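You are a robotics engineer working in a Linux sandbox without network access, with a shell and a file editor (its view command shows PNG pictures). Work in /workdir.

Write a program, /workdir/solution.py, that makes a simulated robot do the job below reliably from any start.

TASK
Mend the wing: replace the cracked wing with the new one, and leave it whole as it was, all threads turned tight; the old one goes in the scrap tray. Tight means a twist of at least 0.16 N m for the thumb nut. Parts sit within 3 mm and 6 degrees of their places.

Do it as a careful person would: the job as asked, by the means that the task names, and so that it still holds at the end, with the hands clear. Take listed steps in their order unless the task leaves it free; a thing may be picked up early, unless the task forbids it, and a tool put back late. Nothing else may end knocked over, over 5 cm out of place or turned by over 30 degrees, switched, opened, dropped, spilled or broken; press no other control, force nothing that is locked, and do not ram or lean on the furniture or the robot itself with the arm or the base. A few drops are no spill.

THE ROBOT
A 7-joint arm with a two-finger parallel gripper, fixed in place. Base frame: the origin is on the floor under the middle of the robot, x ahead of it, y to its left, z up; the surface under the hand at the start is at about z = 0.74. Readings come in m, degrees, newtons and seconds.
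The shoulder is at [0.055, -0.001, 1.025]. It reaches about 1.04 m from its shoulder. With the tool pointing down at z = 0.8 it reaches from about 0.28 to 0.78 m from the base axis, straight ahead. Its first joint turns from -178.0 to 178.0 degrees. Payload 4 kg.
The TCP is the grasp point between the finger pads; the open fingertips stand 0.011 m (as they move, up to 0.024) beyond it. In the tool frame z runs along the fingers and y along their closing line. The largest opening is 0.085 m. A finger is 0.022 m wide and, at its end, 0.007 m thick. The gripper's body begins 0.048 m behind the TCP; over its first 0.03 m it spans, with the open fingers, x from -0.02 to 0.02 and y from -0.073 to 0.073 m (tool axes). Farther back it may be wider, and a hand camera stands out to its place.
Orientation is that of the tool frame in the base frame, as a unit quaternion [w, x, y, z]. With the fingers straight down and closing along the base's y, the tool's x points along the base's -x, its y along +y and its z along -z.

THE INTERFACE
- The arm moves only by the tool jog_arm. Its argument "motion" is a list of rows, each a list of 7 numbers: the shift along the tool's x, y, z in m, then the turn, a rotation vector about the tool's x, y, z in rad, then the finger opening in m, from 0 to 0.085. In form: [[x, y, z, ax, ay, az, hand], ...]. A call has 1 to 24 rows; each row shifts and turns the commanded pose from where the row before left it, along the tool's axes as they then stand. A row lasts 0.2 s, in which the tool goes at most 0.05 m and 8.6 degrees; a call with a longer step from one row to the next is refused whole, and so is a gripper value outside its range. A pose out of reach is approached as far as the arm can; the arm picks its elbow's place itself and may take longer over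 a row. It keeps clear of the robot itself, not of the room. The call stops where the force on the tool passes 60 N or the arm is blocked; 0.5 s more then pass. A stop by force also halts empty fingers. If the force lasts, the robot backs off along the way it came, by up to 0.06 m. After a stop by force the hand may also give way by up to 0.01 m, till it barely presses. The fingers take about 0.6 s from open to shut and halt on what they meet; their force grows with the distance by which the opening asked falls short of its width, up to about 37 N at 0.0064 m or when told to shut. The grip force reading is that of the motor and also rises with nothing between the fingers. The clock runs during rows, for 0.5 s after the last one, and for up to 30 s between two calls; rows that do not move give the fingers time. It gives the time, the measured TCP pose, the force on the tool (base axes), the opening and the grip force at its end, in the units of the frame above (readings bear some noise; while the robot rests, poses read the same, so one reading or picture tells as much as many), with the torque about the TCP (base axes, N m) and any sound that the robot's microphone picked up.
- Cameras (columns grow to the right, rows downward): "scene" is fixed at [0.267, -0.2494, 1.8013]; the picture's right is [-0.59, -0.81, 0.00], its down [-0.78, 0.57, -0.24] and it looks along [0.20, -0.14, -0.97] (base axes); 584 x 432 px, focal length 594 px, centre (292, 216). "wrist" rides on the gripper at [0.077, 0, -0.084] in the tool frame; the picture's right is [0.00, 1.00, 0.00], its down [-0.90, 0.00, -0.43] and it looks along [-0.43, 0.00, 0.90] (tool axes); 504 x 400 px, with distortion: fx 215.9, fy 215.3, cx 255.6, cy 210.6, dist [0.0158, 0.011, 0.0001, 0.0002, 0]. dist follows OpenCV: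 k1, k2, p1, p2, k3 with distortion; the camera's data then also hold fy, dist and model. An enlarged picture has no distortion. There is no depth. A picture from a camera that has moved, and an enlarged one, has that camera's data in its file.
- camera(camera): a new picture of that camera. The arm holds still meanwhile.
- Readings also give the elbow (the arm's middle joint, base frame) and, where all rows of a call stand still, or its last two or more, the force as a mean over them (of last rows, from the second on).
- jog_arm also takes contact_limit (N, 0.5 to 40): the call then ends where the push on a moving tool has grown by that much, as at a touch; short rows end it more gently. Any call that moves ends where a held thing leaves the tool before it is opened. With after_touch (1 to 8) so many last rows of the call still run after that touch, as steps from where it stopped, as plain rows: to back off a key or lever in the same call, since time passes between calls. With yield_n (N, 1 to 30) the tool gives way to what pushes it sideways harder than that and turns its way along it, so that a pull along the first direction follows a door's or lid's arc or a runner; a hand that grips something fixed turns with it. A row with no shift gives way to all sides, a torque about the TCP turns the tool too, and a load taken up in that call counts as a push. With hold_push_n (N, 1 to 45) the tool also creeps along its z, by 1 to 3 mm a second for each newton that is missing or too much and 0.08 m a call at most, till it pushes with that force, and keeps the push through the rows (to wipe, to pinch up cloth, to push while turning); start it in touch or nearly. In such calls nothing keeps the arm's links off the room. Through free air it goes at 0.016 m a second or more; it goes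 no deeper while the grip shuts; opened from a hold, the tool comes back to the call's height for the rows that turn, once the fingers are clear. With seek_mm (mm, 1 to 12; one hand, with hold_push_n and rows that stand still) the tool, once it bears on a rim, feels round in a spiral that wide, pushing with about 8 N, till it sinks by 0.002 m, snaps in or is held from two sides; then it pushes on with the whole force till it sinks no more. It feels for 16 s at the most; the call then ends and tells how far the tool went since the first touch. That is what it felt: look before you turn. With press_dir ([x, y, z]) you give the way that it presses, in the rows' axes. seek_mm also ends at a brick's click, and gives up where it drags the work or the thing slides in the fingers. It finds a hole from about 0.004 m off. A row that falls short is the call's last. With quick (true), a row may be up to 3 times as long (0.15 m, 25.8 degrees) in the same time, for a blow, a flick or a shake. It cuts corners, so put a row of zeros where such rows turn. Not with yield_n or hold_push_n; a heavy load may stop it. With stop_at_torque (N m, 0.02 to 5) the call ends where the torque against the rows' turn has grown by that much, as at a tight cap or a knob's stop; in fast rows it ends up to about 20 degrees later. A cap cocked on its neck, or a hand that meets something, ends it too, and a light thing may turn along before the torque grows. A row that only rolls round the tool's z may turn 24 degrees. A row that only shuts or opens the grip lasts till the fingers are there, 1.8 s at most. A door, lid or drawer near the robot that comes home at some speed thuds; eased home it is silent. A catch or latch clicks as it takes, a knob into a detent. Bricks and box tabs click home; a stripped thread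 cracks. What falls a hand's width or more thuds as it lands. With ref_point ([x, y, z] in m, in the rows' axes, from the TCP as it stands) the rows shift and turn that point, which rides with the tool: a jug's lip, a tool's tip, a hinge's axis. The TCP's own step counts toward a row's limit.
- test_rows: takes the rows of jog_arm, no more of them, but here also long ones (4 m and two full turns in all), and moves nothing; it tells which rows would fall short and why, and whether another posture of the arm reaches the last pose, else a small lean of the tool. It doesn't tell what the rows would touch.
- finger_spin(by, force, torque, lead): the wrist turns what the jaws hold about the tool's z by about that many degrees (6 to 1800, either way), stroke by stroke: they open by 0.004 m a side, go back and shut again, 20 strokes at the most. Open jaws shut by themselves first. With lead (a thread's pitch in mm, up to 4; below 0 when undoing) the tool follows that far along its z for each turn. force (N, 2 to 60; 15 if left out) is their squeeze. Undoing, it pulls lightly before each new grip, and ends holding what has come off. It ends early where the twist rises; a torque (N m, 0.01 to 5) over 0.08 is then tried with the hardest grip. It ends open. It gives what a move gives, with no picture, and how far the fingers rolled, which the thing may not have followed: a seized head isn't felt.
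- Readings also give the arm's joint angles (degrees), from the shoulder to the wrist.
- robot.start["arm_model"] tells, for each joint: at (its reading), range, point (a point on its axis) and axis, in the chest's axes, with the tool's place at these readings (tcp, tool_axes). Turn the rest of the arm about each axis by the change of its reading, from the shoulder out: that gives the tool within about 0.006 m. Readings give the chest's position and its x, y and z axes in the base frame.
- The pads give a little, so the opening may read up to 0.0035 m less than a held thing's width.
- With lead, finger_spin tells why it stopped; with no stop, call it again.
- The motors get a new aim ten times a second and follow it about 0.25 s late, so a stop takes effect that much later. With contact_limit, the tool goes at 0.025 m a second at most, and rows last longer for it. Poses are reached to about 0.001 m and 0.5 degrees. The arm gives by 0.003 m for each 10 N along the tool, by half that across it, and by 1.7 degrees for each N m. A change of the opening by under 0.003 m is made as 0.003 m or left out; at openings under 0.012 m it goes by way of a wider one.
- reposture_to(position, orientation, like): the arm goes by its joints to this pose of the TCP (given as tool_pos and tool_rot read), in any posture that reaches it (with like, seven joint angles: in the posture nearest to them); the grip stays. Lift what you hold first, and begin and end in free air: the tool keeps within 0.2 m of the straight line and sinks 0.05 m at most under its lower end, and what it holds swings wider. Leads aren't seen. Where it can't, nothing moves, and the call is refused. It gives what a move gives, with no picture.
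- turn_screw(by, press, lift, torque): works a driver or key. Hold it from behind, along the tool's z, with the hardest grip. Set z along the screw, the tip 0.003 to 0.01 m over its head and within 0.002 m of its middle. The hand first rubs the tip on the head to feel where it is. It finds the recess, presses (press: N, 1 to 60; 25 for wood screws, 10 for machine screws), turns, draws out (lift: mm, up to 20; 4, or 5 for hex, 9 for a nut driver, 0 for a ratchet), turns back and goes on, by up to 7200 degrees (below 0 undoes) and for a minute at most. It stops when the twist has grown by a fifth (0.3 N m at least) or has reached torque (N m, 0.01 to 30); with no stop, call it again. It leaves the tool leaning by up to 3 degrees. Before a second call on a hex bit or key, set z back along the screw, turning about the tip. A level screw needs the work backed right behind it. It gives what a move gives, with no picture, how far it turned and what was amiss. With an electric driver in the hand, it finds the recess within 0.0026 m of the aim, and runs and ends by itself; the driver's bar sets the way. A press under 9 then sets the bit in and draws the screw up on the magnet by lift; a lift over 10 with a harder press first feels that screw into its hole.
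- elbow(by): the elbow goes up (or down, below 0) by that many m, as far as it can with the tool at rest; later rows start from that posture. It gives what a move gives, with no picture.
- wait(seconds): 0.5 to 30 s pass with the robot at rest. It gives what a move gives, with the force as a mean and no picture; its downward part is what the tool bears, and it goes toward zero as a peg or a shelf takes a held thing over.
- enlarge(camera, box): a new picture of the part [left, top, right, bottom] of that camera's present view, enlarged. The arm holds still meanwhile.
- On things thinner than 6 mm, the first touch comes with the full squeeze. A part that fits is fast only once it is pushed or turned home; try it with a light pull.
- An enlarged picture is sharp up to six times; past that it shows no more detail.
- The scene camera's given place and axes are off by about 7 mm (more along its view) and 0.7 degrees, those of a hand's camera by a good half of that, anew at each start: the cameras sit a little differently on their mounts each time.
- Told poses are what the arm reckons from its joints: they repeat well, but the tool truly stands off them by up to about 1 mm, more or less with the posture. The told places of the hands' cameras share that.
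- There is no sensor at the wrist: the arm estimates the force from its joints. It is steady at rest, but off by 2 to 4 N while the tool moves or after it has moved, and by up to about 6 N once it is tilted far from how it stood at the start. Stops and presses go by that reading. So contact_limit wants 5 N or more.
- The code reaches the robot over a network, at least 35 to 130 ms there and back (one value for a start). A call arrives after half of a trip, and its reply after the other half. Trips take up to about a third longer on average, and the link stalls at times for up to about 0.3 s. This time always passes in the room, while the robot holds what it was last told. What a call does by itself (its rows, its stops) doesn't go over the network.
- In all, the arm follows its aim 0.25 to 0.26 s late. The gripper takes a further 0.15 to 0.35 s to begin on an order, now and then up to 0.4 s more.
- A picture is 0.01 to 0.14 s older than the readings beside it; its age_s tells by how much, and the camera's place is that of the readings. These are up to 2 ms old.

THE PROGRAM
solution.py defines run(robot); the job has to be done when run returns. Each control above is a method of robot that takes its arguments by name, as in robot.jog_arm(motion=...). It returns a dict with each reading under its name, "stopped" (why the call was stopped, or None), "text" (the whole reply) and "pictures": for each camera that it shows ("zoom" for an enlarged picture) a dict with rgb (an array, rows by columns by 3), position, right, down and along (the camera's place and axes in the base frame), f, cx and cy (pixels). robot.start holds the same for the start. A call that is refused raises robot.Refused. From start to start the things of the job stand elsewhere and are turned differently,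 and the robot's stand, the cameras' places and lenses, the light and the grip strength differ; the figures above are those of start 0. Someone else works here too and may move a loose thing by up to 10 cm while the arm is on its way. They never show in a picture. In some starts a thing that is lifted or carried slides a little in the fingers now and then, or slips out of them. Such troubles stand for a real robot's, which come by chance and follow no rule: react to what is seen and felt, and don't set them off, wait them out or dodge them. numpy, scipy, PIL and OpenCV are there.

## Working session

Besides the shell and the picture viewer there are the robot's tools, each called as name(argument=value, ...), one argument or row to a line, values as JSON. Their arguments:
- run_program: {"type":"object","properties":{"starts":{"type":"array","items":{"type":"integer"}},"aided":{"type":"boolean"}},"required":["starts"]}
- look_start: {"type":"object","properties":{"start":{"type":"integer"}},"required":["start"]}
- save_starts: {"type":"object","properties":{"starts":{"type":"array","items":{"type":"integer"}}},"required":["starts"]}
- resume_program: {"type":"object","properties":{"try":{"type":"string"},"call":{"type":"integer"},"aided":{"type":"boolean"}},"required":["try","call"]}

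Start 0 reads:
clock: 0.0
tool_pos: [0.1546, -0.4331, 1.0549]
tool_rot: [0.0, 0.0, 1.0, -0.001]
contact_force: [0.0, 0.0, 0.0]
moment: [0.0, 0.0, 0.0]
width: 0.0852
grasp_force: 0.1
joint angles: [-77.2, 18.5, 0.8, 82.4, -0.3, 79.0, -101.9]
elbow: [0.0841, -0.132, 1.424]
chest position: [-0.0, -0.0003, 1.025]
chest axes: [[1.0, -0.0002, 0.0], [0.0002, 1.0, 0.0], [0.0, 0.0, 1.0]]
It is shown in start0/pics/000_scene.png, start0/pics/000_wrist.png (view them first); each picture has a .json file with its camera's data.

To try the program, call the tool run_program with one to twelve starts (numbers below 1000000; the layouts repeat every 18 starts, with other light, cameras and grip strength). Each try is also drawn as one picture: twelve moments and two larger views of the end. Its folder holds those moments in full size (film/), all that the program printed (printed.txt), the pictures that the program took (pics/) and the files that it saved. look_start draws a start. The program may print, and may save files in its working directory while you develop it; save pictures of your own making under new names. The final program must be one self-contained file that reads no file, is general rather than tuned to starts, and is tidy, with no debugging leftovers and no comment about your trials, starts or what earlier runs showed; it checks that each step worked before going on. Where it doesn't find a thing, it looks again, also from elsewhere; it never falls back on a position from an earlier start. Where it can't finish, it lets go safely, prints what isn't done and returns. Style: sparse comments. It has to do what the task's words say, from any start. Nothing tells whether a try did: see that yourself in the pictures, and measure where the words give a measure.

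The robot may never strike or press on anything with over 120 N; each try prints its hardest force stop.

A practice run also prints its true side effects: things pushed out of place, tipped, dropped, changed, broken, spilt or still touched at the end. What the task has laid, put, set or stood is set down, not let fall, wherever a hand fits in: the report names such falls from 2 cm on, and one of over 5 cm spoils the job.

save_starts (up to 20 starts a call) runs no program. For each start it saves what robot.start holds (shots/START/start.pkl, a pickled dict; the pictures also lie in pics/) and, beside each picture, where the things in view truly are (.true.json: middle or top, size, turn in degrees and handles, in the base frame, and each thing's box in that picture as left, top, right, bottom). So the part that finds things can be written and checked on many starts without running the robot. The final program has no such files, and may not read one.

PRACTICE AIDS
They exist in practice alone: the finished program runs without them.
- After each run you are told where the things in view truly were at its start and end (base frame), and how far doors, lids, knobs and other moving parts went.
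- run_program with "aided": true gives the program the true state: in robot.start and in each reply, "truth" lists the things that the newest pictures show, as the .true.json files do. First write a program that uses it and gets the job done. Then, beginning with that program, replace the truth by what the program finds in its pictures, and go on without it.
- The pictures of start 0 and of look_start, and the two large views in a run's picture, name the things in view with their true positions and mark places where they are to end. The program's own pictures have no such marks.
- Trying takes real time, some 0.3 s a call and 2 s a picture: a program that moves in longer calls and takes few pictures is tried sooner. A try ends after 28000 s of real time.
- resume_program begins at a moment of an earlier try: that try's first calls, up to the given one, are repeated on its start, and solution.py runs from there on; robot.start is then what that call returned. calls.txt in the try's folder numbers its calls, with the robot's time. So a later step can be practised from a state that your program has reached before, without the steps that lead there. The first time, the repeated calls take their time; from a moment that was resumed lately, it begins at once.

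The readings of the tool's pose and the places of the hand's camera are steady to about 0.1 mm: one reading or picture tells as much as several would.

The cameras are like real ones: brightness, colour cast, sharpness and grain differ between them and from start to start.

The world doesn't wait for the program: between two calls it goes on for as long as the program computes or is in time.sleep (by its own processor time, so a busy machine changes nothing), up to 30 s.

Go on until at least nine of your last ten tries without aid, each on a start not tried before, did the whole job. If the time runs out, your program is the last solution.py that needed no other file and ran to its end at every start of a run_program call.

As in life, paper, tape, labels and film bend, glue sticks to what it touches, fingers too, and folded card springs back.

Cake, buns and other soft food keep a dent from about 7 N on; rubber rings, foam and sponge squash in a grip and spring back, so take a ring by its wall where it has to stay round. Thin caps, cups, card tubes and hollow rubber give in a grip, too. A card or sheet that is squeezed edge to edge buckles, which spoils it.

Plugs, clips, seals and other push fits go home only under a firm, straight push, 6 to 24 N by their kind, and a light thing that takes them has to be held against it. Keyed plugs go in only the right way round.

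```bash
cd /workdir; ls -laR . | head -50; cat start0/pics/*.json; nproc; free -g
```

```text
.:
total 16
drwxr-xr-x  4 agent agent 4096 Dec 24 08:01 .
drwxr-xr-x 22 root  root  4096 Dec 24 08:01 ..
drwxr-xr-x  2 agent agent 4096 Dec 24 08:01 pics
drwxr-xr-x  3 agent agent 4096 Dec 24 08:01 start0

./pics:
total 8
drwxr-xr-x 2 agent agent 4096 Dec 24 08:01 .
drwxr-xr-x 4 agent agent 4096 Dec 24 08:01 ..

./start0:
total 12
drwxr-xr-x 3 agent agent 4096 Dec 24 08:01 .
drwxr-xr-x 4 agent agent 4096 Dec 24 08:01 ..
drwxr-xr-x 2 agent agent 4096 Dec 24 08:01 pics

./start0/pics:
total 680
drwxr-xr-x 2 agent agent   4096 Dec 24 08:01 .
drwxr-xr-x 3 agent agent   4096 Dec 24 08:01 ..
-rw-r--r-- 1 agent agent    199 Jan  1  1970 000_scene.json
-rw-r--r-- 1 agent agent 373263 Jan  1  1970 000_scene.png
-rw-r--r-- 1 agent agent    273 Jan  1  1970 000_wrist.json
-rw-r--r-- 1 agent agent 300174 Jan  1  1970 000_wrist.png
{"position": [0.267, -0.2494, 1.8013], "right": [-0.5923, -0.8057, 0.0], "down": [-0.7814, 0.5744, -0.2439], "along": [0.1965, -0.1445, -0.9698], "f": 593.5, "cx": 292.0, "cy": 216.0, "age_s": 0.105}{"position": [0.0773, -0.4335, 1.1394], "right": [0.0004, 1.0, -0.0023], "down": [0.9027, 0.0006, 0.4303], "along": [0.4303, -0.0023, -0.9027], "f": 215.9, "cx": 255.6, "cy": 210.6, "fy": 215.3, "dist": [0.0158, 0.011, 0.0001, 0.0002, 0], "model": "radial", "age_s": 0.031}2
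               total        used        free      shared  buff/cache   available
Mem:               3           0           3           0           0           3
Swap:              0           0           0
```

View /workdir/start0/pics/000_scene.png

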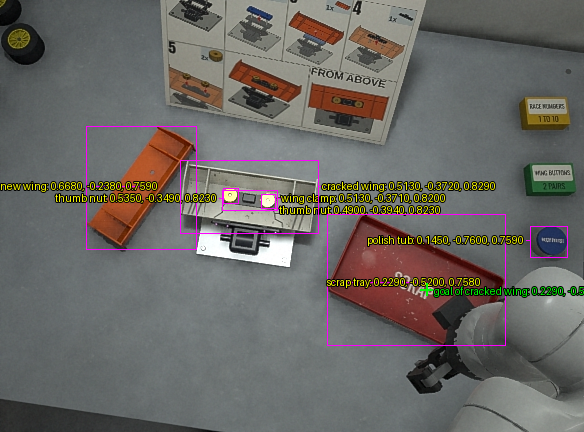

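View /workdir/start0/pics/000_wrist.png

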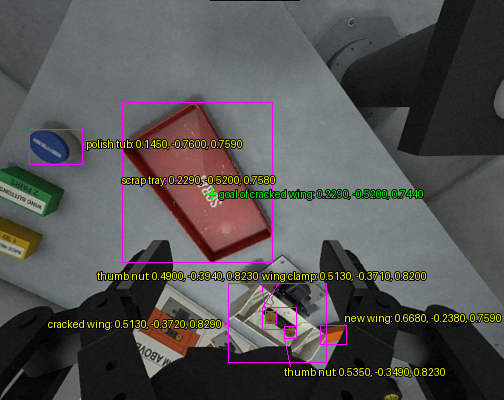

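save_starts(
  starts=[0,1,2,3,4,5,6,7,8,9,10,11,12,13,14,15,16,17],
)

```text
shots/0: start.pkl, pics/000_scene.true.json, pics/000_wrist.true.json
shots/1: start.pkl, pics/000_scene.true.json, pics/000_wrist.true.json
shots/2: start.pkl, pics/000_scene.true.json, pics/000_wrist.true.json
shots/3: start.pkl, pics/000_scene.true.json, pics/000_wrist.true.json
shots/4: start.pkl, pics/000_scene.true.json, pics/000_wrist.true.json
shots/5: start.pkl, pics/000_scene.true.json, pics/000_wrist.true.json
shots/6: start.pkl, pics/000_scene.true.json, pics/000_wrist.true.json
shots/7: start.pkl, pics/000_scene.true.json, pics/000_wrist.true.json
shots/8: start.pkl, pics/000_scene.true.json, pics/000_wrist.true.json
shots/9: start.pkl, pics/000_scene.true.json, pics/000_wrist.true.json
shots/10: start.pkl, pics/000_scene.true.json, pics/000_wrist.true.json
shots/11: start.pkl, pics/000_scene.true.json, pics/000_wrist.true.json
shots/12: start.pkl, pics/000_scene.true.json, pics/000_wrist.true.json
shots/13: start.pkl, pics/000_scene.true.json, pics/000_wrist.true.json
shots/14: start.pkl, pics/000_scene.true.json, pics/000_wrist.true.json
shots/15: start.pkl, pics/000_scene.true.json, pics/000_wrist.true.json
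shots/16: start.pkl, pics/000_scene.true.json, pics/000_wrist.true.json
shots/17: start.pkl, pics/000_scene.true.json, pics/000_wrist.true.json
```

```bash
cd /workdir; ls -R shots/0; cat shots/0/pics/000_scene.true.json; echo; python3 -c "
import pickle
s=pickle.load(open('shots/0/start.pkl','rb'))
for k,v in s.items():
    if k!='pictures': print(k,':',v)
for k,v in s['pictures'].items():
    print(k,{a:(b if a!='rgb' else b.shape) for a,b in v.items()})
"; python3 -V; python3 -c "import cv2,scipy,numpy;print(cv2.__version__,scipy.__version__,numpy.__version__)"; pip list 2>/dev/null
```

```text
shots/0:
pics
start.pkl

shots/0/pics:
000_scene.json
000_scene.png
000_scene.true.json
000_wrist.json
000_wrist.png
000_wrist.true.json
{"time_s": 0.0, "things": [{"name": "new wing", "centre": [0.668, -0.238, 0.759], "size": [0.221, 0.086, 0.038], "yaw": 111.0, "tilt": 0, "foot_top_z": [0.74, 0.778], "box": [86, 126, 196, 249]}, {"name": "wing clamp", "centre": [0.513, -0.371, 0.82], "size": [0.092, 0.022, 0.016], "yaw": -135.0, "tilt": 0, "foot_top_z": [0.812, 0.828], "box": [222, 190, 277, 210]}, {"name": "thumb nut", "centre": [0.535, -0.349, 0.823], "size": [0.024, 0.024, 0.014], "yaw": -135.0, "tilt": 0, "foot_top_z": [0.816, 0.83], "box": [223, 188, 238, 203]}, {"name": "thumb nut", "centre": [0.49, -0.394, 0.823], "size": [0.024, 0.024, 0.014], "yaw": -135.0, "tilt": 0, "foot_top_z": [0.816, 0.83], "box": [261, 194, 275, 208]}, {"name": "cracked wing", "centre": [0.513, -0.372, 0.829], "size": [0.221, 0.086, 0.038], "yaw": -135.0, "tilt": 0, "foot_top_z": [0.81, 0.848], "box": [180, 160, 318, 233]}, {"name": "scrap", "top": [0.229, -0.52, 0.744], "size": [0.269, 0.144], "yaw": -152.0}, {"name": "scrap tray", "centre": [0.229, -0.52, 0.758], "size": [0.275, 0.15, 0.036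], "yaw": -152.0, "tilt": 0, "foot_top_z": [0.74, 0.776], "box": [327, 214, 505, 345]}, {"name": "polish tub", "centre": [0.145, -0.76, 0.759], "size": [0.051, 0.051, 0.039], "yaw": -131.0, "tilt": 0, "foot_top_z": [0.74, 0.779], "box": [530, 226, 567, 257]}]}
stopped : None
text : clock: 0.0
tool_pos: [0.1546, -0.4331, 1.0549]
tool_rot: [0.0, 0.0, 1.0, -0.001]
contact_force: [0.0, 0.0, 0.0]
moment: [0.0, 0.0, 0.0]
width: 0.0852
grasp_force: 0.1
joint angles: [-77.2, 18.5, 0.8, 82.4, -0.3, 79.0, -101.9]
elbow: [0.0841, -0.132, 1.424]
chest position: [-0.0, -0.0003, 1.025]
chest axes: [[1.0, -0.0002, 0.0], [0.0002, 1.0, 0.0], [0.0, 0.0, 1.0]]
clock : 0.0
tool_pos : [0.1546, -0.4331, 1.0549]
tool_rot : [0.0, 0.0, 1.0, -0.001]
contact_force : [0.0, 0.0, 0.0]
moment : [0.0, 0.0, 0.0]
width : 0.0852
grasp_force : 0.1
joint angles : [-77.2, 18.5, 0.8, 82.4, -0.3, 79.0, -101.9]
elbow : [0.0841, -0.132, 1.424]
chest position : [-0.0, -0.0003, 1.025]
chest axes : [[1.0, -0.0002, 0.0], [0.0002, 1.0, 0.0], [0.0, 0.0, 1.0]]
arm_model : {'at': [-77.25, 18.55, 0.82, 82.37, -0.26, 78.96, -101.94], 'range': [[-175.0, 175.0], [-126.0, 126.0], [-175.0, 175.0], [2.0, 145.0], [-175.0, 175.0], [-117.0, 117.0], [-175.0, 175.0]], 'point': [[0.06, 0.0, -0.1284], [0.0548, -0.0012, 0.0], [0.0633, -0.0679, 0.1995], [0.0843, -0.1318, 0.3989], [0.1328, -0.3307, 0.3594], [0.1545, -0.4324, 0.3394], [0.1548, -0.4328, 0.1719]], 'axis': [[0.0, 0.0, 1.0], [0.9753, 0.2208, 0.0], [-0.0702, 0.3102, -0.9481], [0.9782, 0.2075, -0.0046], [-0.2029, 0.9607, 0.1893], [0.9784, 0.2067, -0.0001], [-0.0004, 0.0022, 1.0]], 'slides': [False, False, False, False, False, False, False], 'tcp': [0.1548, -0.4331, 0.0299], 'tool_axes': [[-1.0, 0.0003, -0.0004], [0.0003, 1.0, -0.0022], [0.0004, -0.0022, -1.0]]}
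scene {'position': array([ 0.267 , -0.2494,  1.8013]), 'right': array([-0.5923, -0.8057,  0.    ]), 'down': array([-0.7814,  0.5744, -0.2439]), 'along': array([ 0.1965, -0.1445, -0.9698]), 'f': 593.5, 'cx': 292.0, 'cy': 216.0, 'age_s': 0.105, 'rgb': (432, 584, 3)}
wrist {'position': array([ 0.0773, -0.4335,  1.1394]), 'right': array([ 4.0e-04,  1.0e+00, -2.3e-03]), 'down': array([9.027e-01, 6.000e-04, 4.303e-01]), 'along': array([ 0.4303, -0.0023, -0.9027]), 'f': 215.9, 'cx': 255.6, 'cy': 210.6, 'fy': 215.3, 'dist': array([0.0158, 0.011 , 0.0001, 0.0002, 0.    ]), 'model': 'radial', 'age_s': 0.031, 'rgb': (400, 504, 3)}
Python 3.13.15
4.12.0 1.16.1 2.3.5
```

```bash
cd /workdir; mkdir -p v; python3 -c "
import cv2,numpy as np
ims=[cv2.imread(f'shots/{i}/pics/000_scene.png') for i in range(18)]
for i,m in enumerate(ims): cv2.putText(m,str(i),(5,25),0,0.9,(0,255,255),2)
for k in range(3):
    a=ims[k*6:k*6+6]
    cv2.imwrite(f'v/sheet{k}.png',np.vstack([np.hstack(a[:3]),np.hstack(a[3:])]))
"
```

```text
(no output)
```

View /workdir/v/sheet0.png

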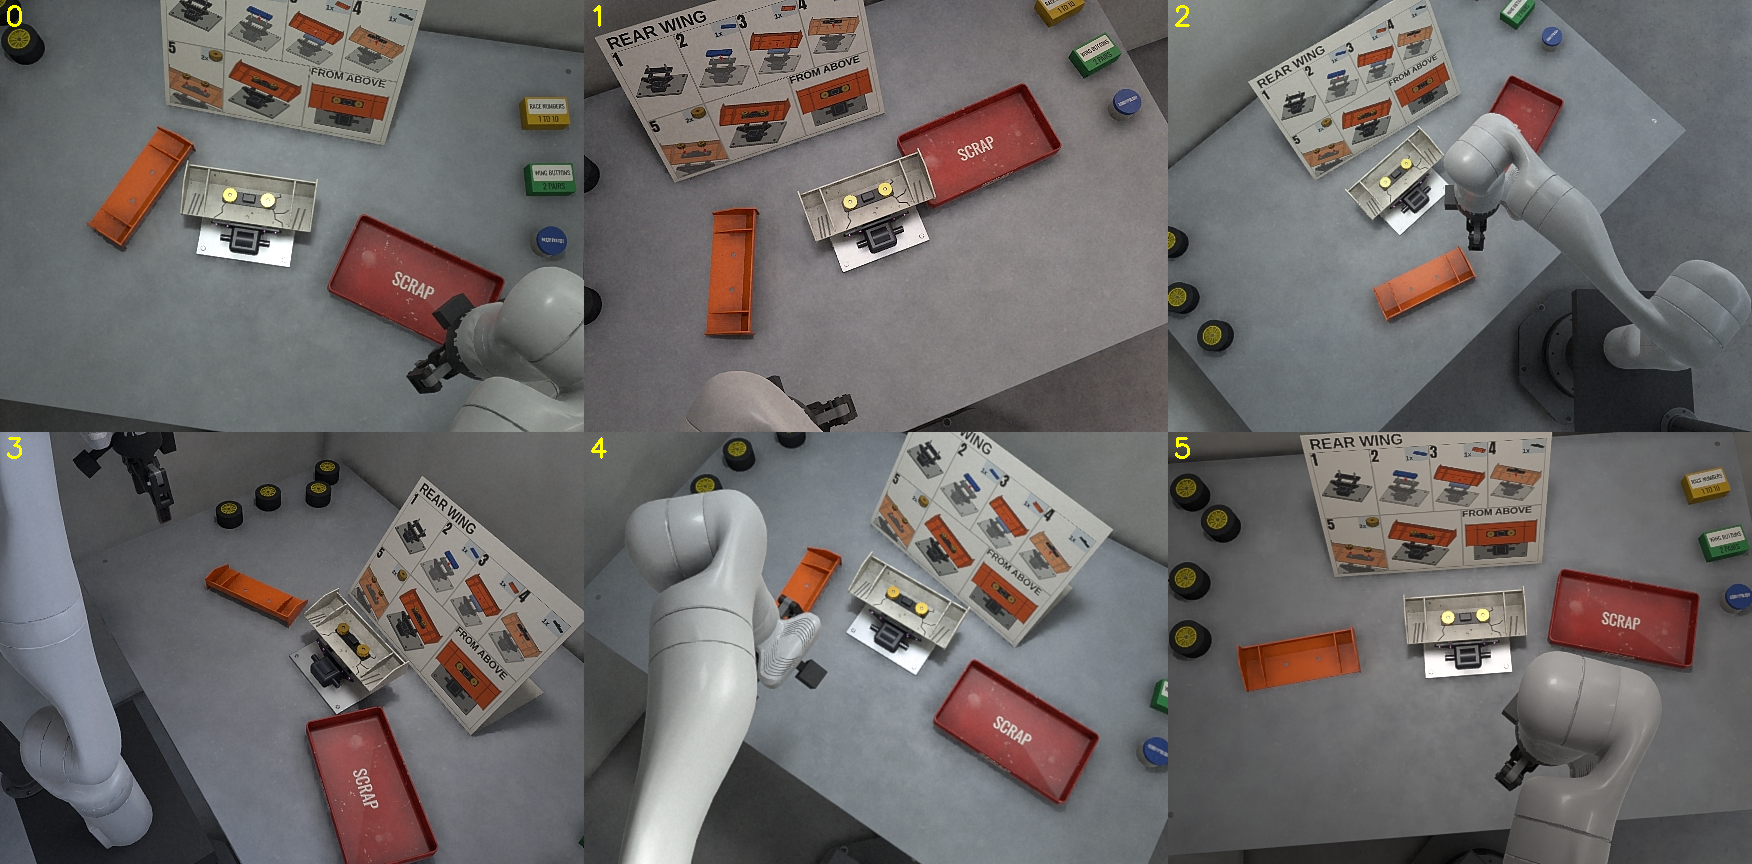

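View /workdir/v/sheet1.png

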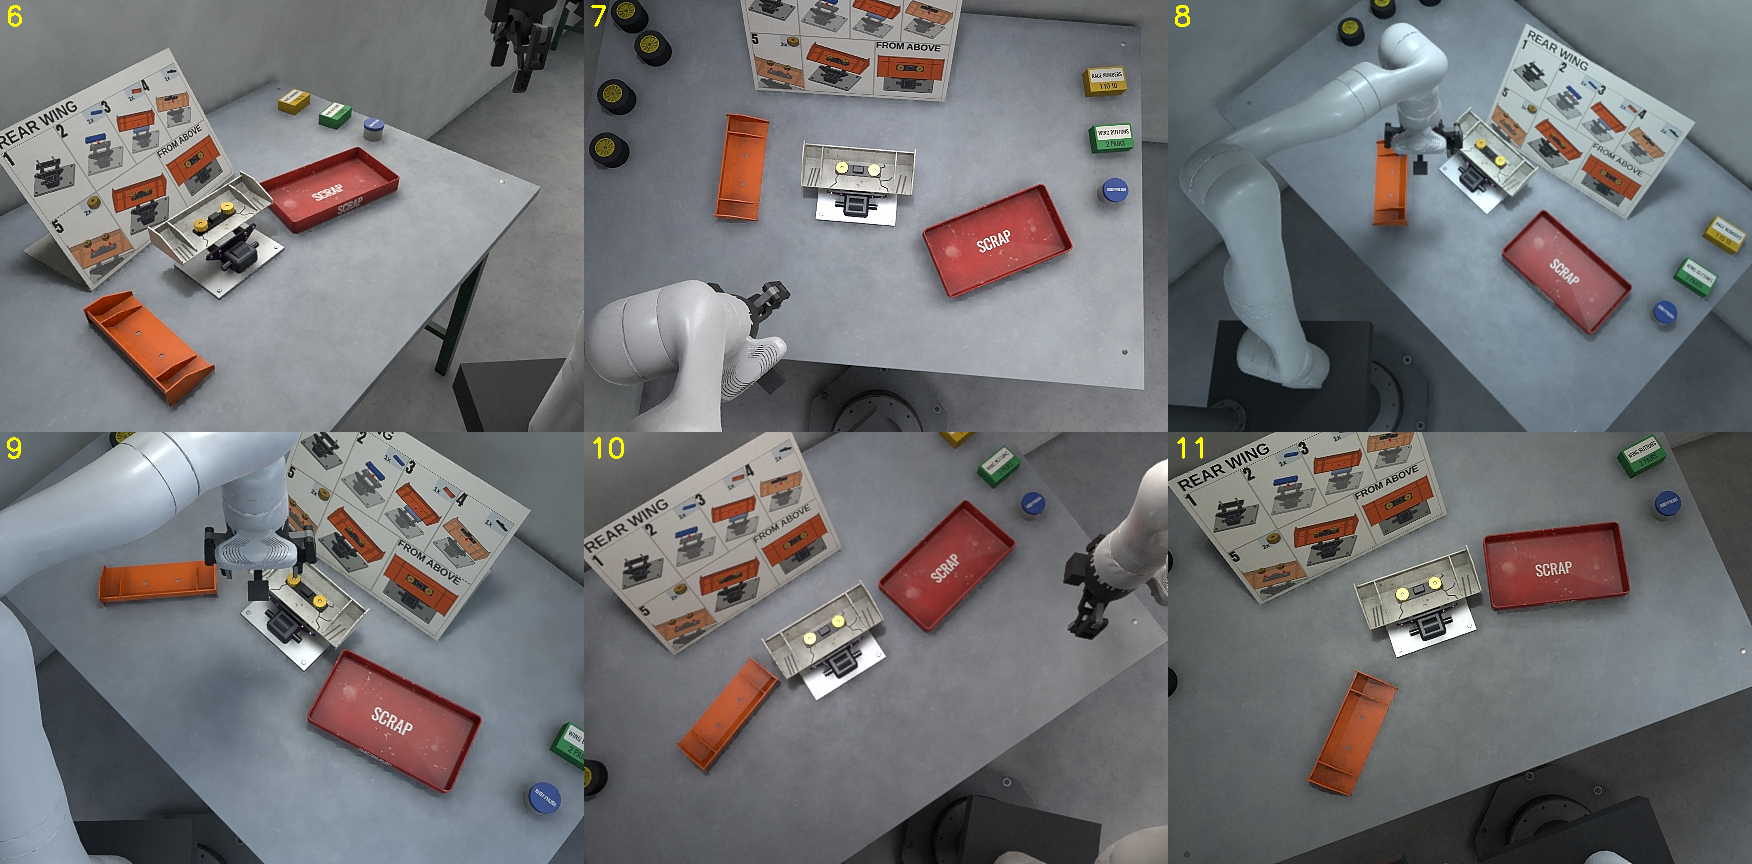

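View /workdir/v/sheet2.png

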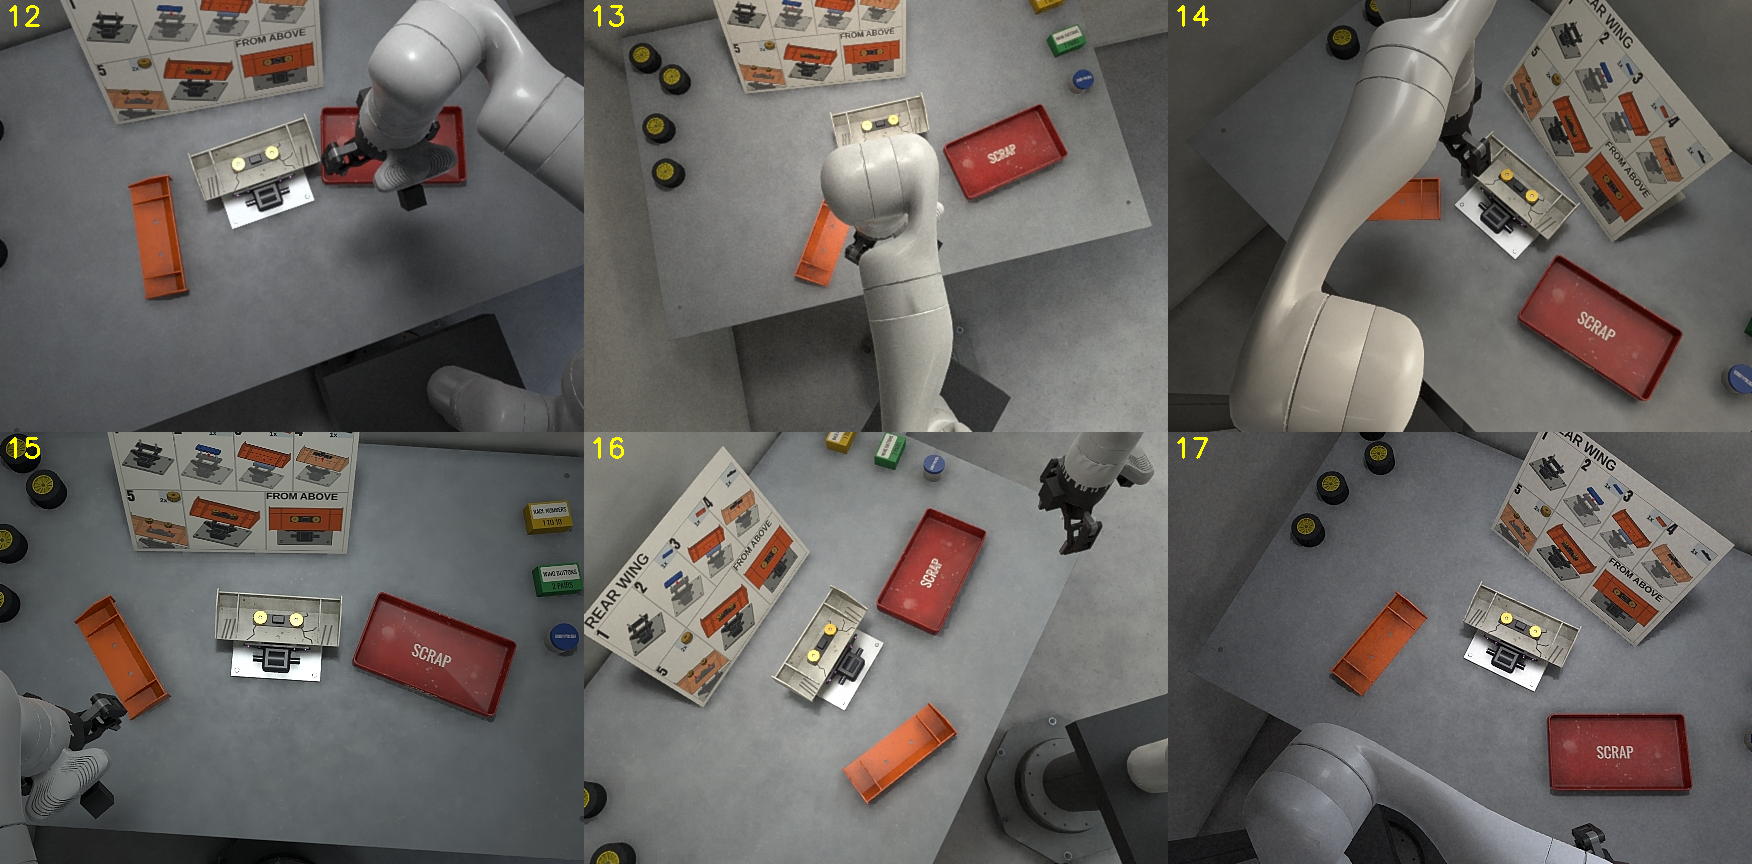

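```bash
cd /workdir; python3 -c "
import json,pickle,numpy as np
for i in range(18):
    s=pickle.load(open(f'shots/{i}/start.pkl','rb'))
    print('==',i,s['tool_pos'],s['tool_rot'],s['joint angles'],s['chest position'],s['pictures']['scene']['position'],s['pictures']['scene']['f'],s['pictures']['wrist']['f'])
    seen=[]
    for c in ('scene','wrist'):
      for t in json.load(open(f'shots/{i}/pics/000_{c}.true.json'))['things']:
        p=t.get('centre',t.get('top'))
        if (t['name'],p) in seen: continue
        seen.append((t['name'],p))
        print('   ',t['name'],p,t['size'],t['yaw'],t.get('foot_top_z'),'r=%.2f'%np.hypot(p[0],p[1]),c)
"
```

```text
== 0 [0.1546, -0.4331, 1.0549] [0.0, 0.0, 1.0, -0.001] [-77.2, 18.5, 0.8, 82.4, -0.3, 79.0, -101.9] [-0.0, -0.0003, 1.025] [ 0.267  -0.2494  1.8013] 593.5 215.9
    new wing [0.668, -0.238, 0.759] [0.221, 0.086, 0.038] 111.0 [0.74, 0.778] r=0.71 scene
    wing clamp [0.513, -0.371, 0.82] [0.092, 0.022, 0.016] -135.0 [0.812, 0.828] r=0.63 scene
    thumb nut [0.535, -0.349, 0.823] [0.024, 0.024, 0.014] -135.0 [0.816, 0.83] r=0.64 scene
    thumb nut [0.49, -0.394, 0.823] [0.024, 0.024, 0.014] -135.0 [0.816, 0.83] r=0.63 scene
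    cracked wing [0.513, -0.372, 0.829] [0.221, 0.086, 0.038] -135.0 [0.81, 0.848] r=0.63 scene
    scrap [0.229, -0.52, 0.744] [0.269, 0.144] -152.0 None r=0.57 scene
    scrap tray [0.229, -0.52, 0.758] [0.275, 0.15, 0.036] -152.0 [0.74, 0.776] r=0.57 scene
    polish tub [0.145, -0.76, 0.759] [0.051, 0.051, 0.039] -131.0 [0.74, 0.779] r=0.77 scene
== 1 [0.3669, 0.2553, 1.1017] [0.0, 0.0, 1.0, 0.0] [28.7, 12.5, -14.0, 82.5, 3.0, 85.4, 137.4] [0.0001, 0.0, 1.0248] [0.3772 0.1504 1.8013] 593.5 215.9
    new wing [0.653, 0.319, 0.759] [0.221, 0.086, 0.038] 160.0 [0.74, 0.778] r=0.73 scene
    wing clamp [0.675, 0.05, 0.82] [0.092, 0.022, 0.016] -90.0 [0.812, 0.828] r=0.68 scene
    thumb nut [0.675, 0.082, 0.823] [0.024, 0.024, 0.014] -90.0 [0.816, 0.83] r=0.68 scene
    thumb nut [0.675, 0.018, 0.823] [0.024, 0.024, 0.014] -90.0 [0.816, 0.83] r=0.68 scene
    cracked wing [0.676, 0.05, 0.829] [0.221, 0.086, 0.038] -90.0 [0.81, 0.848] r=0.68 scene
    scrap [0.715, -0.188, 0.744] [0.269, 0.144] -86.0 None r=0.74 scene
== 2 [0.4076, -0.2127, 1.0842] [0.0, 0.0, 1.0, 0.0] [-4.1, 14.3, 36.5, 85.3, -8.5, 83.2, -139.3] [0.0, -0.0, 1.0249] [0.4384 0.0529 2.1032] 593.5 215.9
    new wing [0.514, -0.134, 0.759] [0.221, 0.086, 0.038] 28.0 [0.74, 0.778] r=0.53 scene
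    wing clamp [0.583, -0.371, 0.82] [0.092, 0.022, 0.016] -135.0 [0.812, 0.828] r=0.69 scene
    thumb nut [0.606, -0.349, 0.823] [0.024, 0.024, 0.014] -135.0 [0.816, 0.83] r=0.70 scene
    thumb nut [0.561, -0.394, 0.823] [0.024, 0.024, 0.014] -135.0 [0.816, 0.83] r=0.69 scene
    cracked wing [0.584, -0.372, 0.829] [0.221, 0.086, 0.038] -135.0 [0.81, 0.848] r=0.69 scene
    scrap [0.315, -0.497, 0.744] [0.269, 0.144] -117.0 None r=0.59 scene
    scrap tray [0.315, -0.497, 0.758] [0.275, 0.15, 0.036] -117.0 [0.74, 0.776] r=0.59 scene
== 3 [0.3306, 0.3198, 1.0822] [0.0, 0.0, 1.0, 0.0] [45.9, 14.9, -4.9, 82.4, 1.3, 82.7, 129.2] [-0.0001, -0.0, 1.0248] [ 0.1351 -0.4132  1.6408] 522.5 215.9
    new wing [0.512, 0.32, 0.759] [0.221, 0.086, 0.038] 116.0 [0.74, 0.778] r=0.60 scene
    wing clamp [0.575, 0.05, 0.82] [0.092, 0.022, 0.016] -90.0 [0.812, 0.828] r=0.58 scene
    thumb nut [0.575, 0.082, 0.823] [0.024, 0.024, 0.014] -90.0 [0.816, 0.83] r=0.58 scene
    thumb nut [0.575, 0.018, 0.823] [0.024, 0.024, 0.014] -90.0 [0.816, 0.83] r=0.58 scene
    cracked wing [0.576, 0.05, 0.829] [0.221, 0.086, 0.038] -90.0 [0.81, 0.848] r=0.58 scene
    scrap [0.436, -0.182, 0.744] [0.269, 0.144] -109.0 None r=0.47 scene
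== 4 [0.3502, -0.2822, 1.0713] [0.0, 0.0, 1.0, 0.0] [-40.7, 12.9, 4.7, 87.0, -1.1, 80.1, -134.5] [0.0, 0.0, 1.0248] [ 0.1092 -0.1642  1.7365] 527.1 215.9
    new wing [0.512, -0.494, 0.759] [0.221, 0.086, 0.038] 96.0 [0.74, 0.778] r=0.71 scene
    wing clamp [0.3, -0.575, 0.82] [0.092, 0.022, 0.016] -180.0 [0.812, 0.828] r=0.65 scene
    thumb nut [0.332, -0.575, 0.823] [0.024, 0.024, 0.014] -180.0 [0.816, 0.83] r=0.66 scene
    thumb nut [0.268, -0.575, 0.823] [0.024, 0.024, 0.014] -180.0 [0.816, 0.83] r=0.63 scene
    cracked wing [0.3, -0.576, 0.829] [0.221, 0.086, 0.038] -180.0 [0.81, 0.848] r=0.65 scene
    scrap [0.003, -0.487, 0.744] [0.269, 0.144] 179.0 None r=0.49 scene
== 5 [0.2115, -0.3105, 1.1184] [0.001, 0.001, 1.0, 0.001] [-62.6, 4.3, 1.9, 88.7, -0.2, 87.0, -115.6] [0.0001, 0.0002, 1.0248] [ 0.2345 -0.1958  1.8758] 593.5 215.9
    new wing [0.642, -0.185, 0.759] [0.221, 0.086, 0.038] -129.0 [0.74, 0.778] r=0.67 scene
    wing clamp [0.442, -0.442, 0.82] [0.092, 0.022, 0.016] -135.0 [0.812, 0.828] r=0.63 scene
    thumb nut [0.464, -0.419, 0.823] [0.024, 0.024, 0.014] -135.0 [0.816, 0.83] r=0.63 scene
    thumb nut [0.419, -0.465, 0.823] [0.024, 0.024, 0.014] -135.0 [0.816, 0.83] r=0.63 scene
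    cracked wing [0.443, -0.443, 0.829] [0.221, 0.086, 0.038] -135.0 [0.81, 0.848] r=0.63 scene
    scrap [0.218, -0.654, 0.744] [0.269, 0.144] -151.0 None r=0.69 scene
== 6 [0.0668, -0.4246, 1.0818] [0.0, 0.0, 1.0, 0.0] [-88.7, 15.6, 0.8, 81.5, -0.2, 82.9, -90.5] [0.0001, 0.0001, 1.0248] [0.4417 0.3187 1.436 ] 520.3 215.9
    new wing [0.648, -0.194, 0.759] [0.221, 0.086, 0.038] -46.0 [0.74, 0.778] r=0.68 scene
    wing clamp [0.548, -0.407, 0.82] [0.092, 0.022, 0.016] -135.0 [0.812, 0.828] r=0.68 scene
    thumb nut [0.571, -0.384, 0.823] [0.024, 0.024, 0.014] -135.0 [0.816, 0.83] r=0.69 scene
    thumb nut [0.525, -0.429, 0.823] [0.024, 0.024, 0.014] -135.0 [0.816, 0.83] r=0.68 scene
    cracked wing [0.549, -0.407, 0.829] [0.221, 0.086, 0.038] -135.0 [0.81, 0.848] r=0.68 scene
    scrap [0.318, -0.569, 0.744] [0.269, 0.144] -151.0 None r=0.65 scene
    scrap tray [0.318, -0.569, 0.758] [0.275, 0.15, 0.036] -151.0 [0.74, 0.776] r=0.65 scene
== 7 [0.418, -0.106, 1.0719] [0.0, 0.0, 1.0, 0.0] [16.3, 9.6, 39.7, 93.1, -6.2, 79.6, -155.9] [-0.0, 0.0, 1.025] [ 0.3197 -0.2516  1.7985] 513.5 215.9
    new wing [0.726, -0.231, 0.759] [0.221, 0.086, 0.038] -44.0 [0.74, 0.778] r=0.76 scene
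    wing clamp [0.548, -0.407, 0.82] [0.092, 0.022, 0.016] -135.0 [0.812, 0.828] r=0.68 scene
    thumb nut [0.571, -0.384, 0.823] [0.024, 0.024, 0.014] -135.0 [0.816, 0.83] r=0.69 scene
    thumb nut [0.525, -0.429, 0.823] [0.024, 0.024, 0.014] -135.0 [0.816, 0.83] r=0.68 scene
    cracked wing [0.549, -0.407, 0.829] [0.221, 0.086, 0.038] -135.0 [0.81, 0.848] r=0.68 scene
    scrap [0.262, -0.538, 0.744] [0.269, 0.144] -109.0 None r=0.60 scene
== 8 [0.4405, -0.268, 1.0553] [0.001, 0.0, 1.0, 0.0] [-16.2, 22.6, 29.3, 78.6, -11.0, 81.5, -134.8] [-0.0001, -0.0, 1.0248] [-0.062  -0.3424  2.0956] 593.5 215.9
    new wing [0.504, -0.165, 0.759] [0.221, 0.086, 0.038] -180.0 [0.74, 0.778] r=0.53 scene
    wing clamp [0.548, -0.407, 0.82] [0.092, 0.022, 0.016] -135.0 [0.812, 0.828] r=0.68 scene
    thumb nut [0.571, -0.384, 0.823] [0.024, 0.024, 0.014] -135.0 [0.816, 0.83] r=0.69 scene
    thumb nut [0.525, -0.429, 0.823] [0.024, 0.024, 0.014] -135.0 [0.816, 0.83] r=0.68 scene
    cracked wing [0.549, -0.407, 0.829] [0.221, 0.086, 0.038] -135.0 [0.81, 0.848] r=0.68 scene
    scrap [0.278, -0.58, 0.744] [0.269, 0.144] -134.0 None r=0.64 scene
    wing leaflet [0.609, -0.619, 0.873] [0.42, 0.193, 0.265] -126.0 [0.74, 1.005] r=0.87 scene
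== 9 [0.4742, -0.2658, 1.0535] [0.0, 0.0, 1.0, 0.0] [-15.5, 26.5, 28.8, 73.1, -12.5, 83.5, -136.8] [-0.0001, -0.0001, 1.0249] [ 0.0821 -0.2893  1.7932] 585.9 215.9
    new wing [0.613, -0.053, 0.759] [0.221, 0.086, 0.038] 94.0 [0.74, 0.778] r=0.62 scene
    wing clamp [0.548, -0.336, 0.82] [0.092, 0.022, 0.016] -135.0 [0.812, 0.828] r=0.64 scene
    thumb nut [0.571, -0.313, 0.823] [0.024, 0.024, 0.014] -135.0 [0.816, 0.83] r=0.65 scene
    thumb nut [0.525, -0.359, 0.823] [0.024, 0.024, 0.014] -135.0 [0.816, 0.83] r=0.64 scene
    cracked wing [0.549, -0.337, 0.829] [0.221, 0.086, 0.038] -135.0 [0.81, 0.848] r=0.64 scene
    scrap [0.323, -0.484, 0.744] [0.269, 0.144] -120.0 None r=0.58 scene
    wing leaflet [0.684, -0.484, 0.873] [0.42, 0.193, 0.265] -130.0 [0.74, 1.005] r=0.84 scene
    scrap tray [0.323, -0.484, 0.758] [0.275, 0.15, 0.036] -120.0 [0.74, 0.776] r=0.58 scene
== 10 [0.1042, -0.448, 1.0407] [0.0, 0.0, 1.0, 0.0] [-84.0, 19.9, 0.7, 83.0, -0.3, 77.1, -95.2] [0.0, -0.0001, 1.0247] [ 0.3545 -0.108   1.8274] 541.9 215.9
    new wing [0.67, -0.184, 0.759] [0.221, 0.086, 0.038] 65.0 [0.74, 0.778] r=0.69 scene
    wing clamp [0.513, -0.371, 0.82] [0.092, 0.022, 0.016] -135.0 [0.812, 0.828] r=0.63 scene
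    thumb nut [0.535, -0.349, 0.823] [0.024, 0.024, 0.014] -135.0 [0.816, 0.83] r=0.64 scene
    thumb nut [0.49, -0.394, 0.823] [0.024, 0.024, 0.014] -135.0 [0.816, 0.83] r=0.63 scene
    cracked wing [0.513, -0.372, 0.829] [0.221, 0.086, 0.038] -135.0 [0.81, 0.848] r=0.63 scene
    scrap [0.301, -0.584, 0.744] [0.269, 0.144] -122.0 None r=0.66 scene
    scrap tray [0.301, -0.584, 0.758] [0.275, 0.15, 0.036] -122.0 [0.74, 0.776] r=0.66 scene
    polish tub [0.145, -0.76, 0.759] [0.051, 0.051, 0.039] -131.0 [0.74, 0.779] r=0.77 scene
== 11 [0.2382, 0.292, 1.1185] [0.0, 0.0, 1.0, 0.001] [57.2, 3.8, -1.3, 89.3, 0.1, 86.8, 121.5] [0.0002, -0.0, 1.0248] [0.3758 0.1845 1.8448] 567.5 215.9
    new wing [0.47, 0.357, 0.759] [0.221, 0.086, 0.038] -42.0 [0.74, 0.778] r=0.59 scene
    wing clamp [0.675, 0.15, 0.82] [0.092, 0.022, 0.016] -90.0 [0.812, 0.828] r=0.69 scene
    thumb nut [0.675, 0.182, 0.823] [0.024, 0.024, 0.014] -90.0 [0.816, 0.83] r=0.70 scene
    thumb nut [0.675, 0.118, 0.823] [0.024, 0.024, 0.014] -90.0 [0.816, 0.83] r=0.69 scene
    cracked wing [0.676, 0.15, 0.829] [0.221, 0.086, 0.038] -90.0 [0.81, 0.848] r=0.69 scene
    scrap [0.647, -0.125, 0.744] [0.269, 0.144] -103.0 None r=0.66 scene
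== 12 [0.4562, 0.0576, 1.0661] [0.0, 0.0, 1.0, 0.0] [-35.2, 23.3, -63.6, 87.0, 20.9, 82.7, 150.9] [-0.0001, 0.0001, 1.0249] [0.3097 0.2335 1.781 ] 540.5 215.9
    new wing [0.513, 0.423, 0.759] [0.221, 0.086, 0.038] 171.0 [0.74, 0.778] r=0.66 scene
    wing clamp [0.575, 0.2, 0.82] [0.092, 0.022, 0.016] -90.0 [0.812, 0.828] r=0.61 scene
    thumb nut [0.575, 0.232, 0.823] [0.024, 0.024, 0.014] -90.0 [0.816, 0.83] r=0.62 scene
    thumb nut [0.575, 0.168, 0.823] [0.024, 0.024, 0.014] -90.0 [0.816, 0.83] r=0.60 scene
    cracked wing [0.576, 0.2, 0.829] [0.221, 0.086, 0.038] -90.0 [0.81, 0.848] r=0.61 scene
    scrap [0.53, -0.061, 0.744] [0.269, 0.144] -109.0 None r=0.53 scene
    scrap tray [0.53, -0.061, 0.758] [0.275, 0.15, 0.036] -109.0 [0.74, 0.776] r=0.53 scene
== 13 [0.3728, -0.2694, 1.1291] [0.001, 0.0, 1.0, 0.0] [-23.1, 13.7, 24.2, 76.3, -5.6, 91.1, -133.4] [0.0001, 0.0001, 1.0249] [ 0.3292 -0.1923  1.8377] 438.2 215.9
    new wing [0.481, -0.219, 0.759] [0.221, 0.086, 0.038] -78.0 [0.74, 0.778] r=0.53 scene
    wing clamp [0.513, -0.513, 0.82] [0.092, 0.022, 0.016] -135.0 [0.812, 0.828] r=0.73 scene
    thumb nut [0.535, -0.49, 0.823] [0.024, 0.024, 0.014] -135.0 [0.816, 0.83] r=0.73 scene
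    thumb nut [0.49, -0.535, 0.823] [0.024, 0.024, 0.014] -135.0 [0.816, 0.83] r=0.73 scene
    cracked wing [0.513, -0.513, 0.829] [0.221, 0.086, 0.038] -135.0 [0.81, 0.848] r=0.73 scene
    scrap [0.22, -0.635, 0.744] [0.269, 0.144] -124.0 None r=0.67 scene
== 14 [0.4288, 0.1544, 1.1262] [0.001, 0.0, 1.0, -0.001] [-3.8, 14.7, -35.9, 77.6, 8.7, 90.4, 148.9] [-0.0, 0.0, 1.0247] [ 0.2042 -0.0761  1.7903] 535.7 215.9
    new wing [0.392, 0.292, 0.759] [0.221, 0.086, 0.038] -46.0 [0.74, 0.778] r=0.49 scene
    wing clamp [0.575, 0.1, 0.82] [0.092, 0.022, 0.016] -90.0 [0.812, 0.828] r=0.58 scene
    thumb nut [0.575, 0.132, 0.823] [0.024, 0.024, 0.014] -90.0 [0.816, 0.83] r=0.59 scene
    thumb nut [0.575, 0.068, 0.823] [0.024, 0.024, 0.014] -90.0 [0.816, 0.83] r=0.58 scene
    cracked wing [0.576, 0.1, 0.829] [0.221, 0.086, 0.038] -90.0 [0.81, 0.848] r=0.58 scene
    scrap [0.489, -0.185, 0.744] [0.269, 0.144] -80.0 None r=0.52 scene
== 15 [0.4532, -0.0675, 1.101] [0.0, 0.0, 1.0, 0.0] [18.6, 12.7, 37.0, 84.0, -7.6, 85.8, -161.7] [-0.0001, 0.0, 1.0248] [ 0.2509 -0.2257  1.8516] 593.5 215.9
    new wing [0.63, -0.148, 0.759] [0.221, 0.086, 0.038] 171.0 [0.74, 0.778] r=0.65 scene
    wing clamp [0.477, -0.407, 0.82] [0.092, 0.022, 0.016] -135.0 [0.812, 0.828] r=0.63 scene
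    thumb nut [0.5, -0.384, 0.823] [0.024, 0.024, 0.014] -135.0 [0.816, 0.83] r=0.63 scene
    thumb nut [0.455, -0.429, 0.823] [0.024, 0.024, 0.014] -135.0 [0.816, 0.83] r=0.63 scene
    cracked wing [0.478, -0.407, 0.829] [0.221, 0.086, 0.038] -135.0 [0.81, 0.848] r=0.63 scene
    scrap [0.248, -0.592, 0.744] [0.269, 0.144] -153.0 None r=0.64 scene
== 16 [0.1862, -0.4206, 1.0321] [0.0, 0.0, 1.0, 0.0] [-73.3, 18.7, 0.2, 86.3, -0.1, 74.9, -106.4] [0.0001, 0.0001, 1.0248] [ 0.603  -0.0482  1.7559] 493.8 215.9
    new wing [0.528, -0.169, 0.759] [0.221, 0.086, 0.038] 21.0 [0.74, 0.778] r=0.55 scene
    wing clamp [0.619, -0.407, 0.82] [0.092, 0.022, 0.016] -135.0 [0.812, 0.828] r=0.74 scene
    thumb nut [0.641, -0.384, 0.823] [0.024, 0.024, 0.014] -135.0 [0.816, 0.83] r=0.75 scene
    thumb nut [0.596, -0.429, 0.823] [0.024, 0.024, 0.014] -135.0 [0.816, 0.83] r=0.73 scene
    cracked wing [0.619, -0.407, 0.829] [0.221, 0.086, 0.038] -135.0 [0.81, 0.848] r=0.74 scene
    scrap [0.34, -0.533, 0.744] [0.269, 0.144] -133.0 None r=0.63 scene
    scrap tray [0.34, -0.533, 0.758] [0.275, 0.15, 0.036] -133.0 [0.74, 0.776] r=0.63 scene
== 17 [0.4597, -0.0265, 1.1164] [0.0, -0.001, 1.0, -0.001] [50.1, 32.1, 94.8, 81.9, -32.4, 99.3, -140.2] [-0.0001, 0.0001, 1.025] [0.3453 0.1226 1.8404] 523.5 215.9
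    new wing [0.26, 0.485, 0.759] [0.221, 0.086, 0.038] 34.0 [0.74, 0.778] r=0.55 scene
    wing clamp [0.548, 0.407, 0.82] [0.092, 0.022, 0.016] -45.0 [0.812, 0.828] r=0.68 scene
    thumb nut [0.525, 0.429, 0.823] [0.024, 0.024, 0.014] -45.0 [0.816, 0.83] r=0.68 scene
    thumb nut [0.571, 0.384, 0.823] [0.024, 0.024, 0.014] -45.0 [0.816, 0.83] r=0.69 scene
    cracked wing [0.549, 0.407, 0.829] [0.221, 0.086, 0.038] -45.0 [0.81, 0.848] r=0.68 scene
    scrap [0.653, 0.11, 0.744] [0.269, 0.144] -19.0 None r=0.66 scene
    scrap tray [0.653, 0.11, 0.758] [0.275, 0.15, 0.036] -19.0 [0.74, 0.776] r=0.66 scene
```

```bash
cd /workdir; cat > base.py <<'EOF'
import numpy as np, cv2, pickle
from scipy.spatial.transform import Rotation as Rot

def quat_R(q):
    return Rot.from_quat([q[1], q[2], q[3], q[0]]).as_matrix()

def down_R(yaw, pitch=0.0, roll=0.0):
    """yaw: direction (deg) of tool x in base"""
    a = np.radians(yaw)
    x = np.array([np.cos(a), np.sin(a), 0]); z = np.array([0, 0, -1.0])
    R = np.column_stack([x, np.cross(z, x), z])
    return R @ Rot.from_euler('yx', [pitch, roll], degrees=True).as_matrix()

class Arm:
    def __init__(s, robot):
        s.r = robot; s.last = robot.start; s.sync(); s.hand = min(0.085, robot.start['width']); s.n = 0
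    def sync(s):
        s.p = np.array(s.last['tool_pos']); s.R = quat_R(s.last['tool_rot'])
    def go(s, p=None, R=None, hand=None, v=0.04, w=8.0, extra=0, **kw):
        p = s.p if p is None else np.array(p, float); R = s.R if R is None else R
        if hand is not None: s.hand = hand
        rv = Rot.from_matrix(s.R.T @ R).as_rotvec()
        n = max(1, int(np.ceil(np.linalg.norm(p - s.p) / v)), int(np.ceil(np.degrees(np.linalg.norm(rv)) / w)))
        rows = []; Rc = s.R.copy(); d = (p - s.p) / n
        for i in range(n):
            rows.append([*(Rc.T @ d), *(rv / n), s.hand]); Rc = Rc @ Rot.from_rotvec(rv / n).as_matrix()
        rows += [[0] * 6 + [s.hand]] * extra
        for i in range(0, len(rows), 24):
            s.last = s.r.jog_arm(motion=[[float(x) for x in r] for r in rows[i:i + 24]], **kw)
            if s.last['stopped']: break
        s.sync()
        print('go', np.round(p, 4), '->', s.last['tool_pos'], 'rot err %.2f' % np.degrees(Rot.from_matrix(s.R.T @ R).magnitude()), s.last['contact_force'], s.last['moment'], s.last['width'], s.last['grasp_force'], s.last['joint angles'], s.last['stopped'], s.last['clock'])
        return s.last
    def save(s, name, rep):
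        pickle.dump(rep, open(name + '.pkl', 'wb'))
        for k, v in rep['pictures'].items():
            cv2.imwrite(f'{name}_{k}.png', v['rgb'][:, :, ::-1])
EOF
cat base.py > solution.py; cat >> solution.py <<'EOF'
def run(robot):
    a = Arm(robot)
    print(robot.start.get('truth'))
    r = robot.enlarge(camera='scene', box=[0, 0, 310, 190]); a.save('leaf', r); print(r['text']); print({k:(v if k!='rgb' else v.shape) for k,v in r['pictures']['zoom'].items()})
    a.save('leaf1', robot.enlarge(camera='scene', box=[30, 20, 180, 120]))
    a.save('leaf2', robot.enlarge(camera='scene', box=[150, 0, 300, 100]))
    a.save('leaf3', robot.enlarge(camera='scene', box=[60, 80, 220, 190]))
    a.save('old', robot.enlarge(camera='scene', box=[200, 140, 370, 280]))
    a.save('new', robot.enlarge(camera='scene', box=[70, 195, 230, 345]))
    c = np.array([0.675, 0.05, 0.82])
    r = a.go(c + [-0.03, 0, 0.2], down_R(180)); print(r['text'], r['pictures'].keys(), r.get('truth'))
    a.save('w1', robot.camera(camera='wrist'))
    a.go(c + [-0.03, 0, 0.08], down_R(180))
    a.save('w2', robot.camera(camera='wrist'))
    r = robot.enlarge(camera='wrist', box=[150, 120, 360, 290]); a.save('w2z', r); print(r['text']); print({k:(v if k!='rgb' else v.shape) for k,v in r['pictures']['zoom'].items()})
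    a.go(c + [0, 0, 0.04], down_R(180))
    a.save('w3', robot.camera(camera='wrist'))
    a.go(c + [-0.12, 0, 0.08], down_R(180))
    a.go(c + [-0.12, 0, 0.01], down_R(180, -25))
    a.save('w4', robot.camera(camera='wrist'))
    a.save('w4z', robot.enlarge(camera='wrist', box=[120, 100, 390, 300]))
    a.go(c + [-0.12, 0, 0.12], down_R(180))
    n = np.array([0.653, 0.319, 0.759])
    a.go(n + [0, 0, 0.15], down_R(160-90))
    a.go(n + [0, 0, 0.09], down_R(160-90))
    a.save('w5', robot.camera(camera='wrist'))
    a.save('w5z', robot.enlarge(camera='wrist', box=[100, 100, 410, 320]))
    a.go(n + [-0.12, 0.04, 0.06], down_R(160))
    a.save('w6', robot.camera(camera='wrist'))
    a.save('w6z', robot.enlarge(camera='wrist', box=[130, 170, 380, 370]))
EOF
```

```text
(no output)
```

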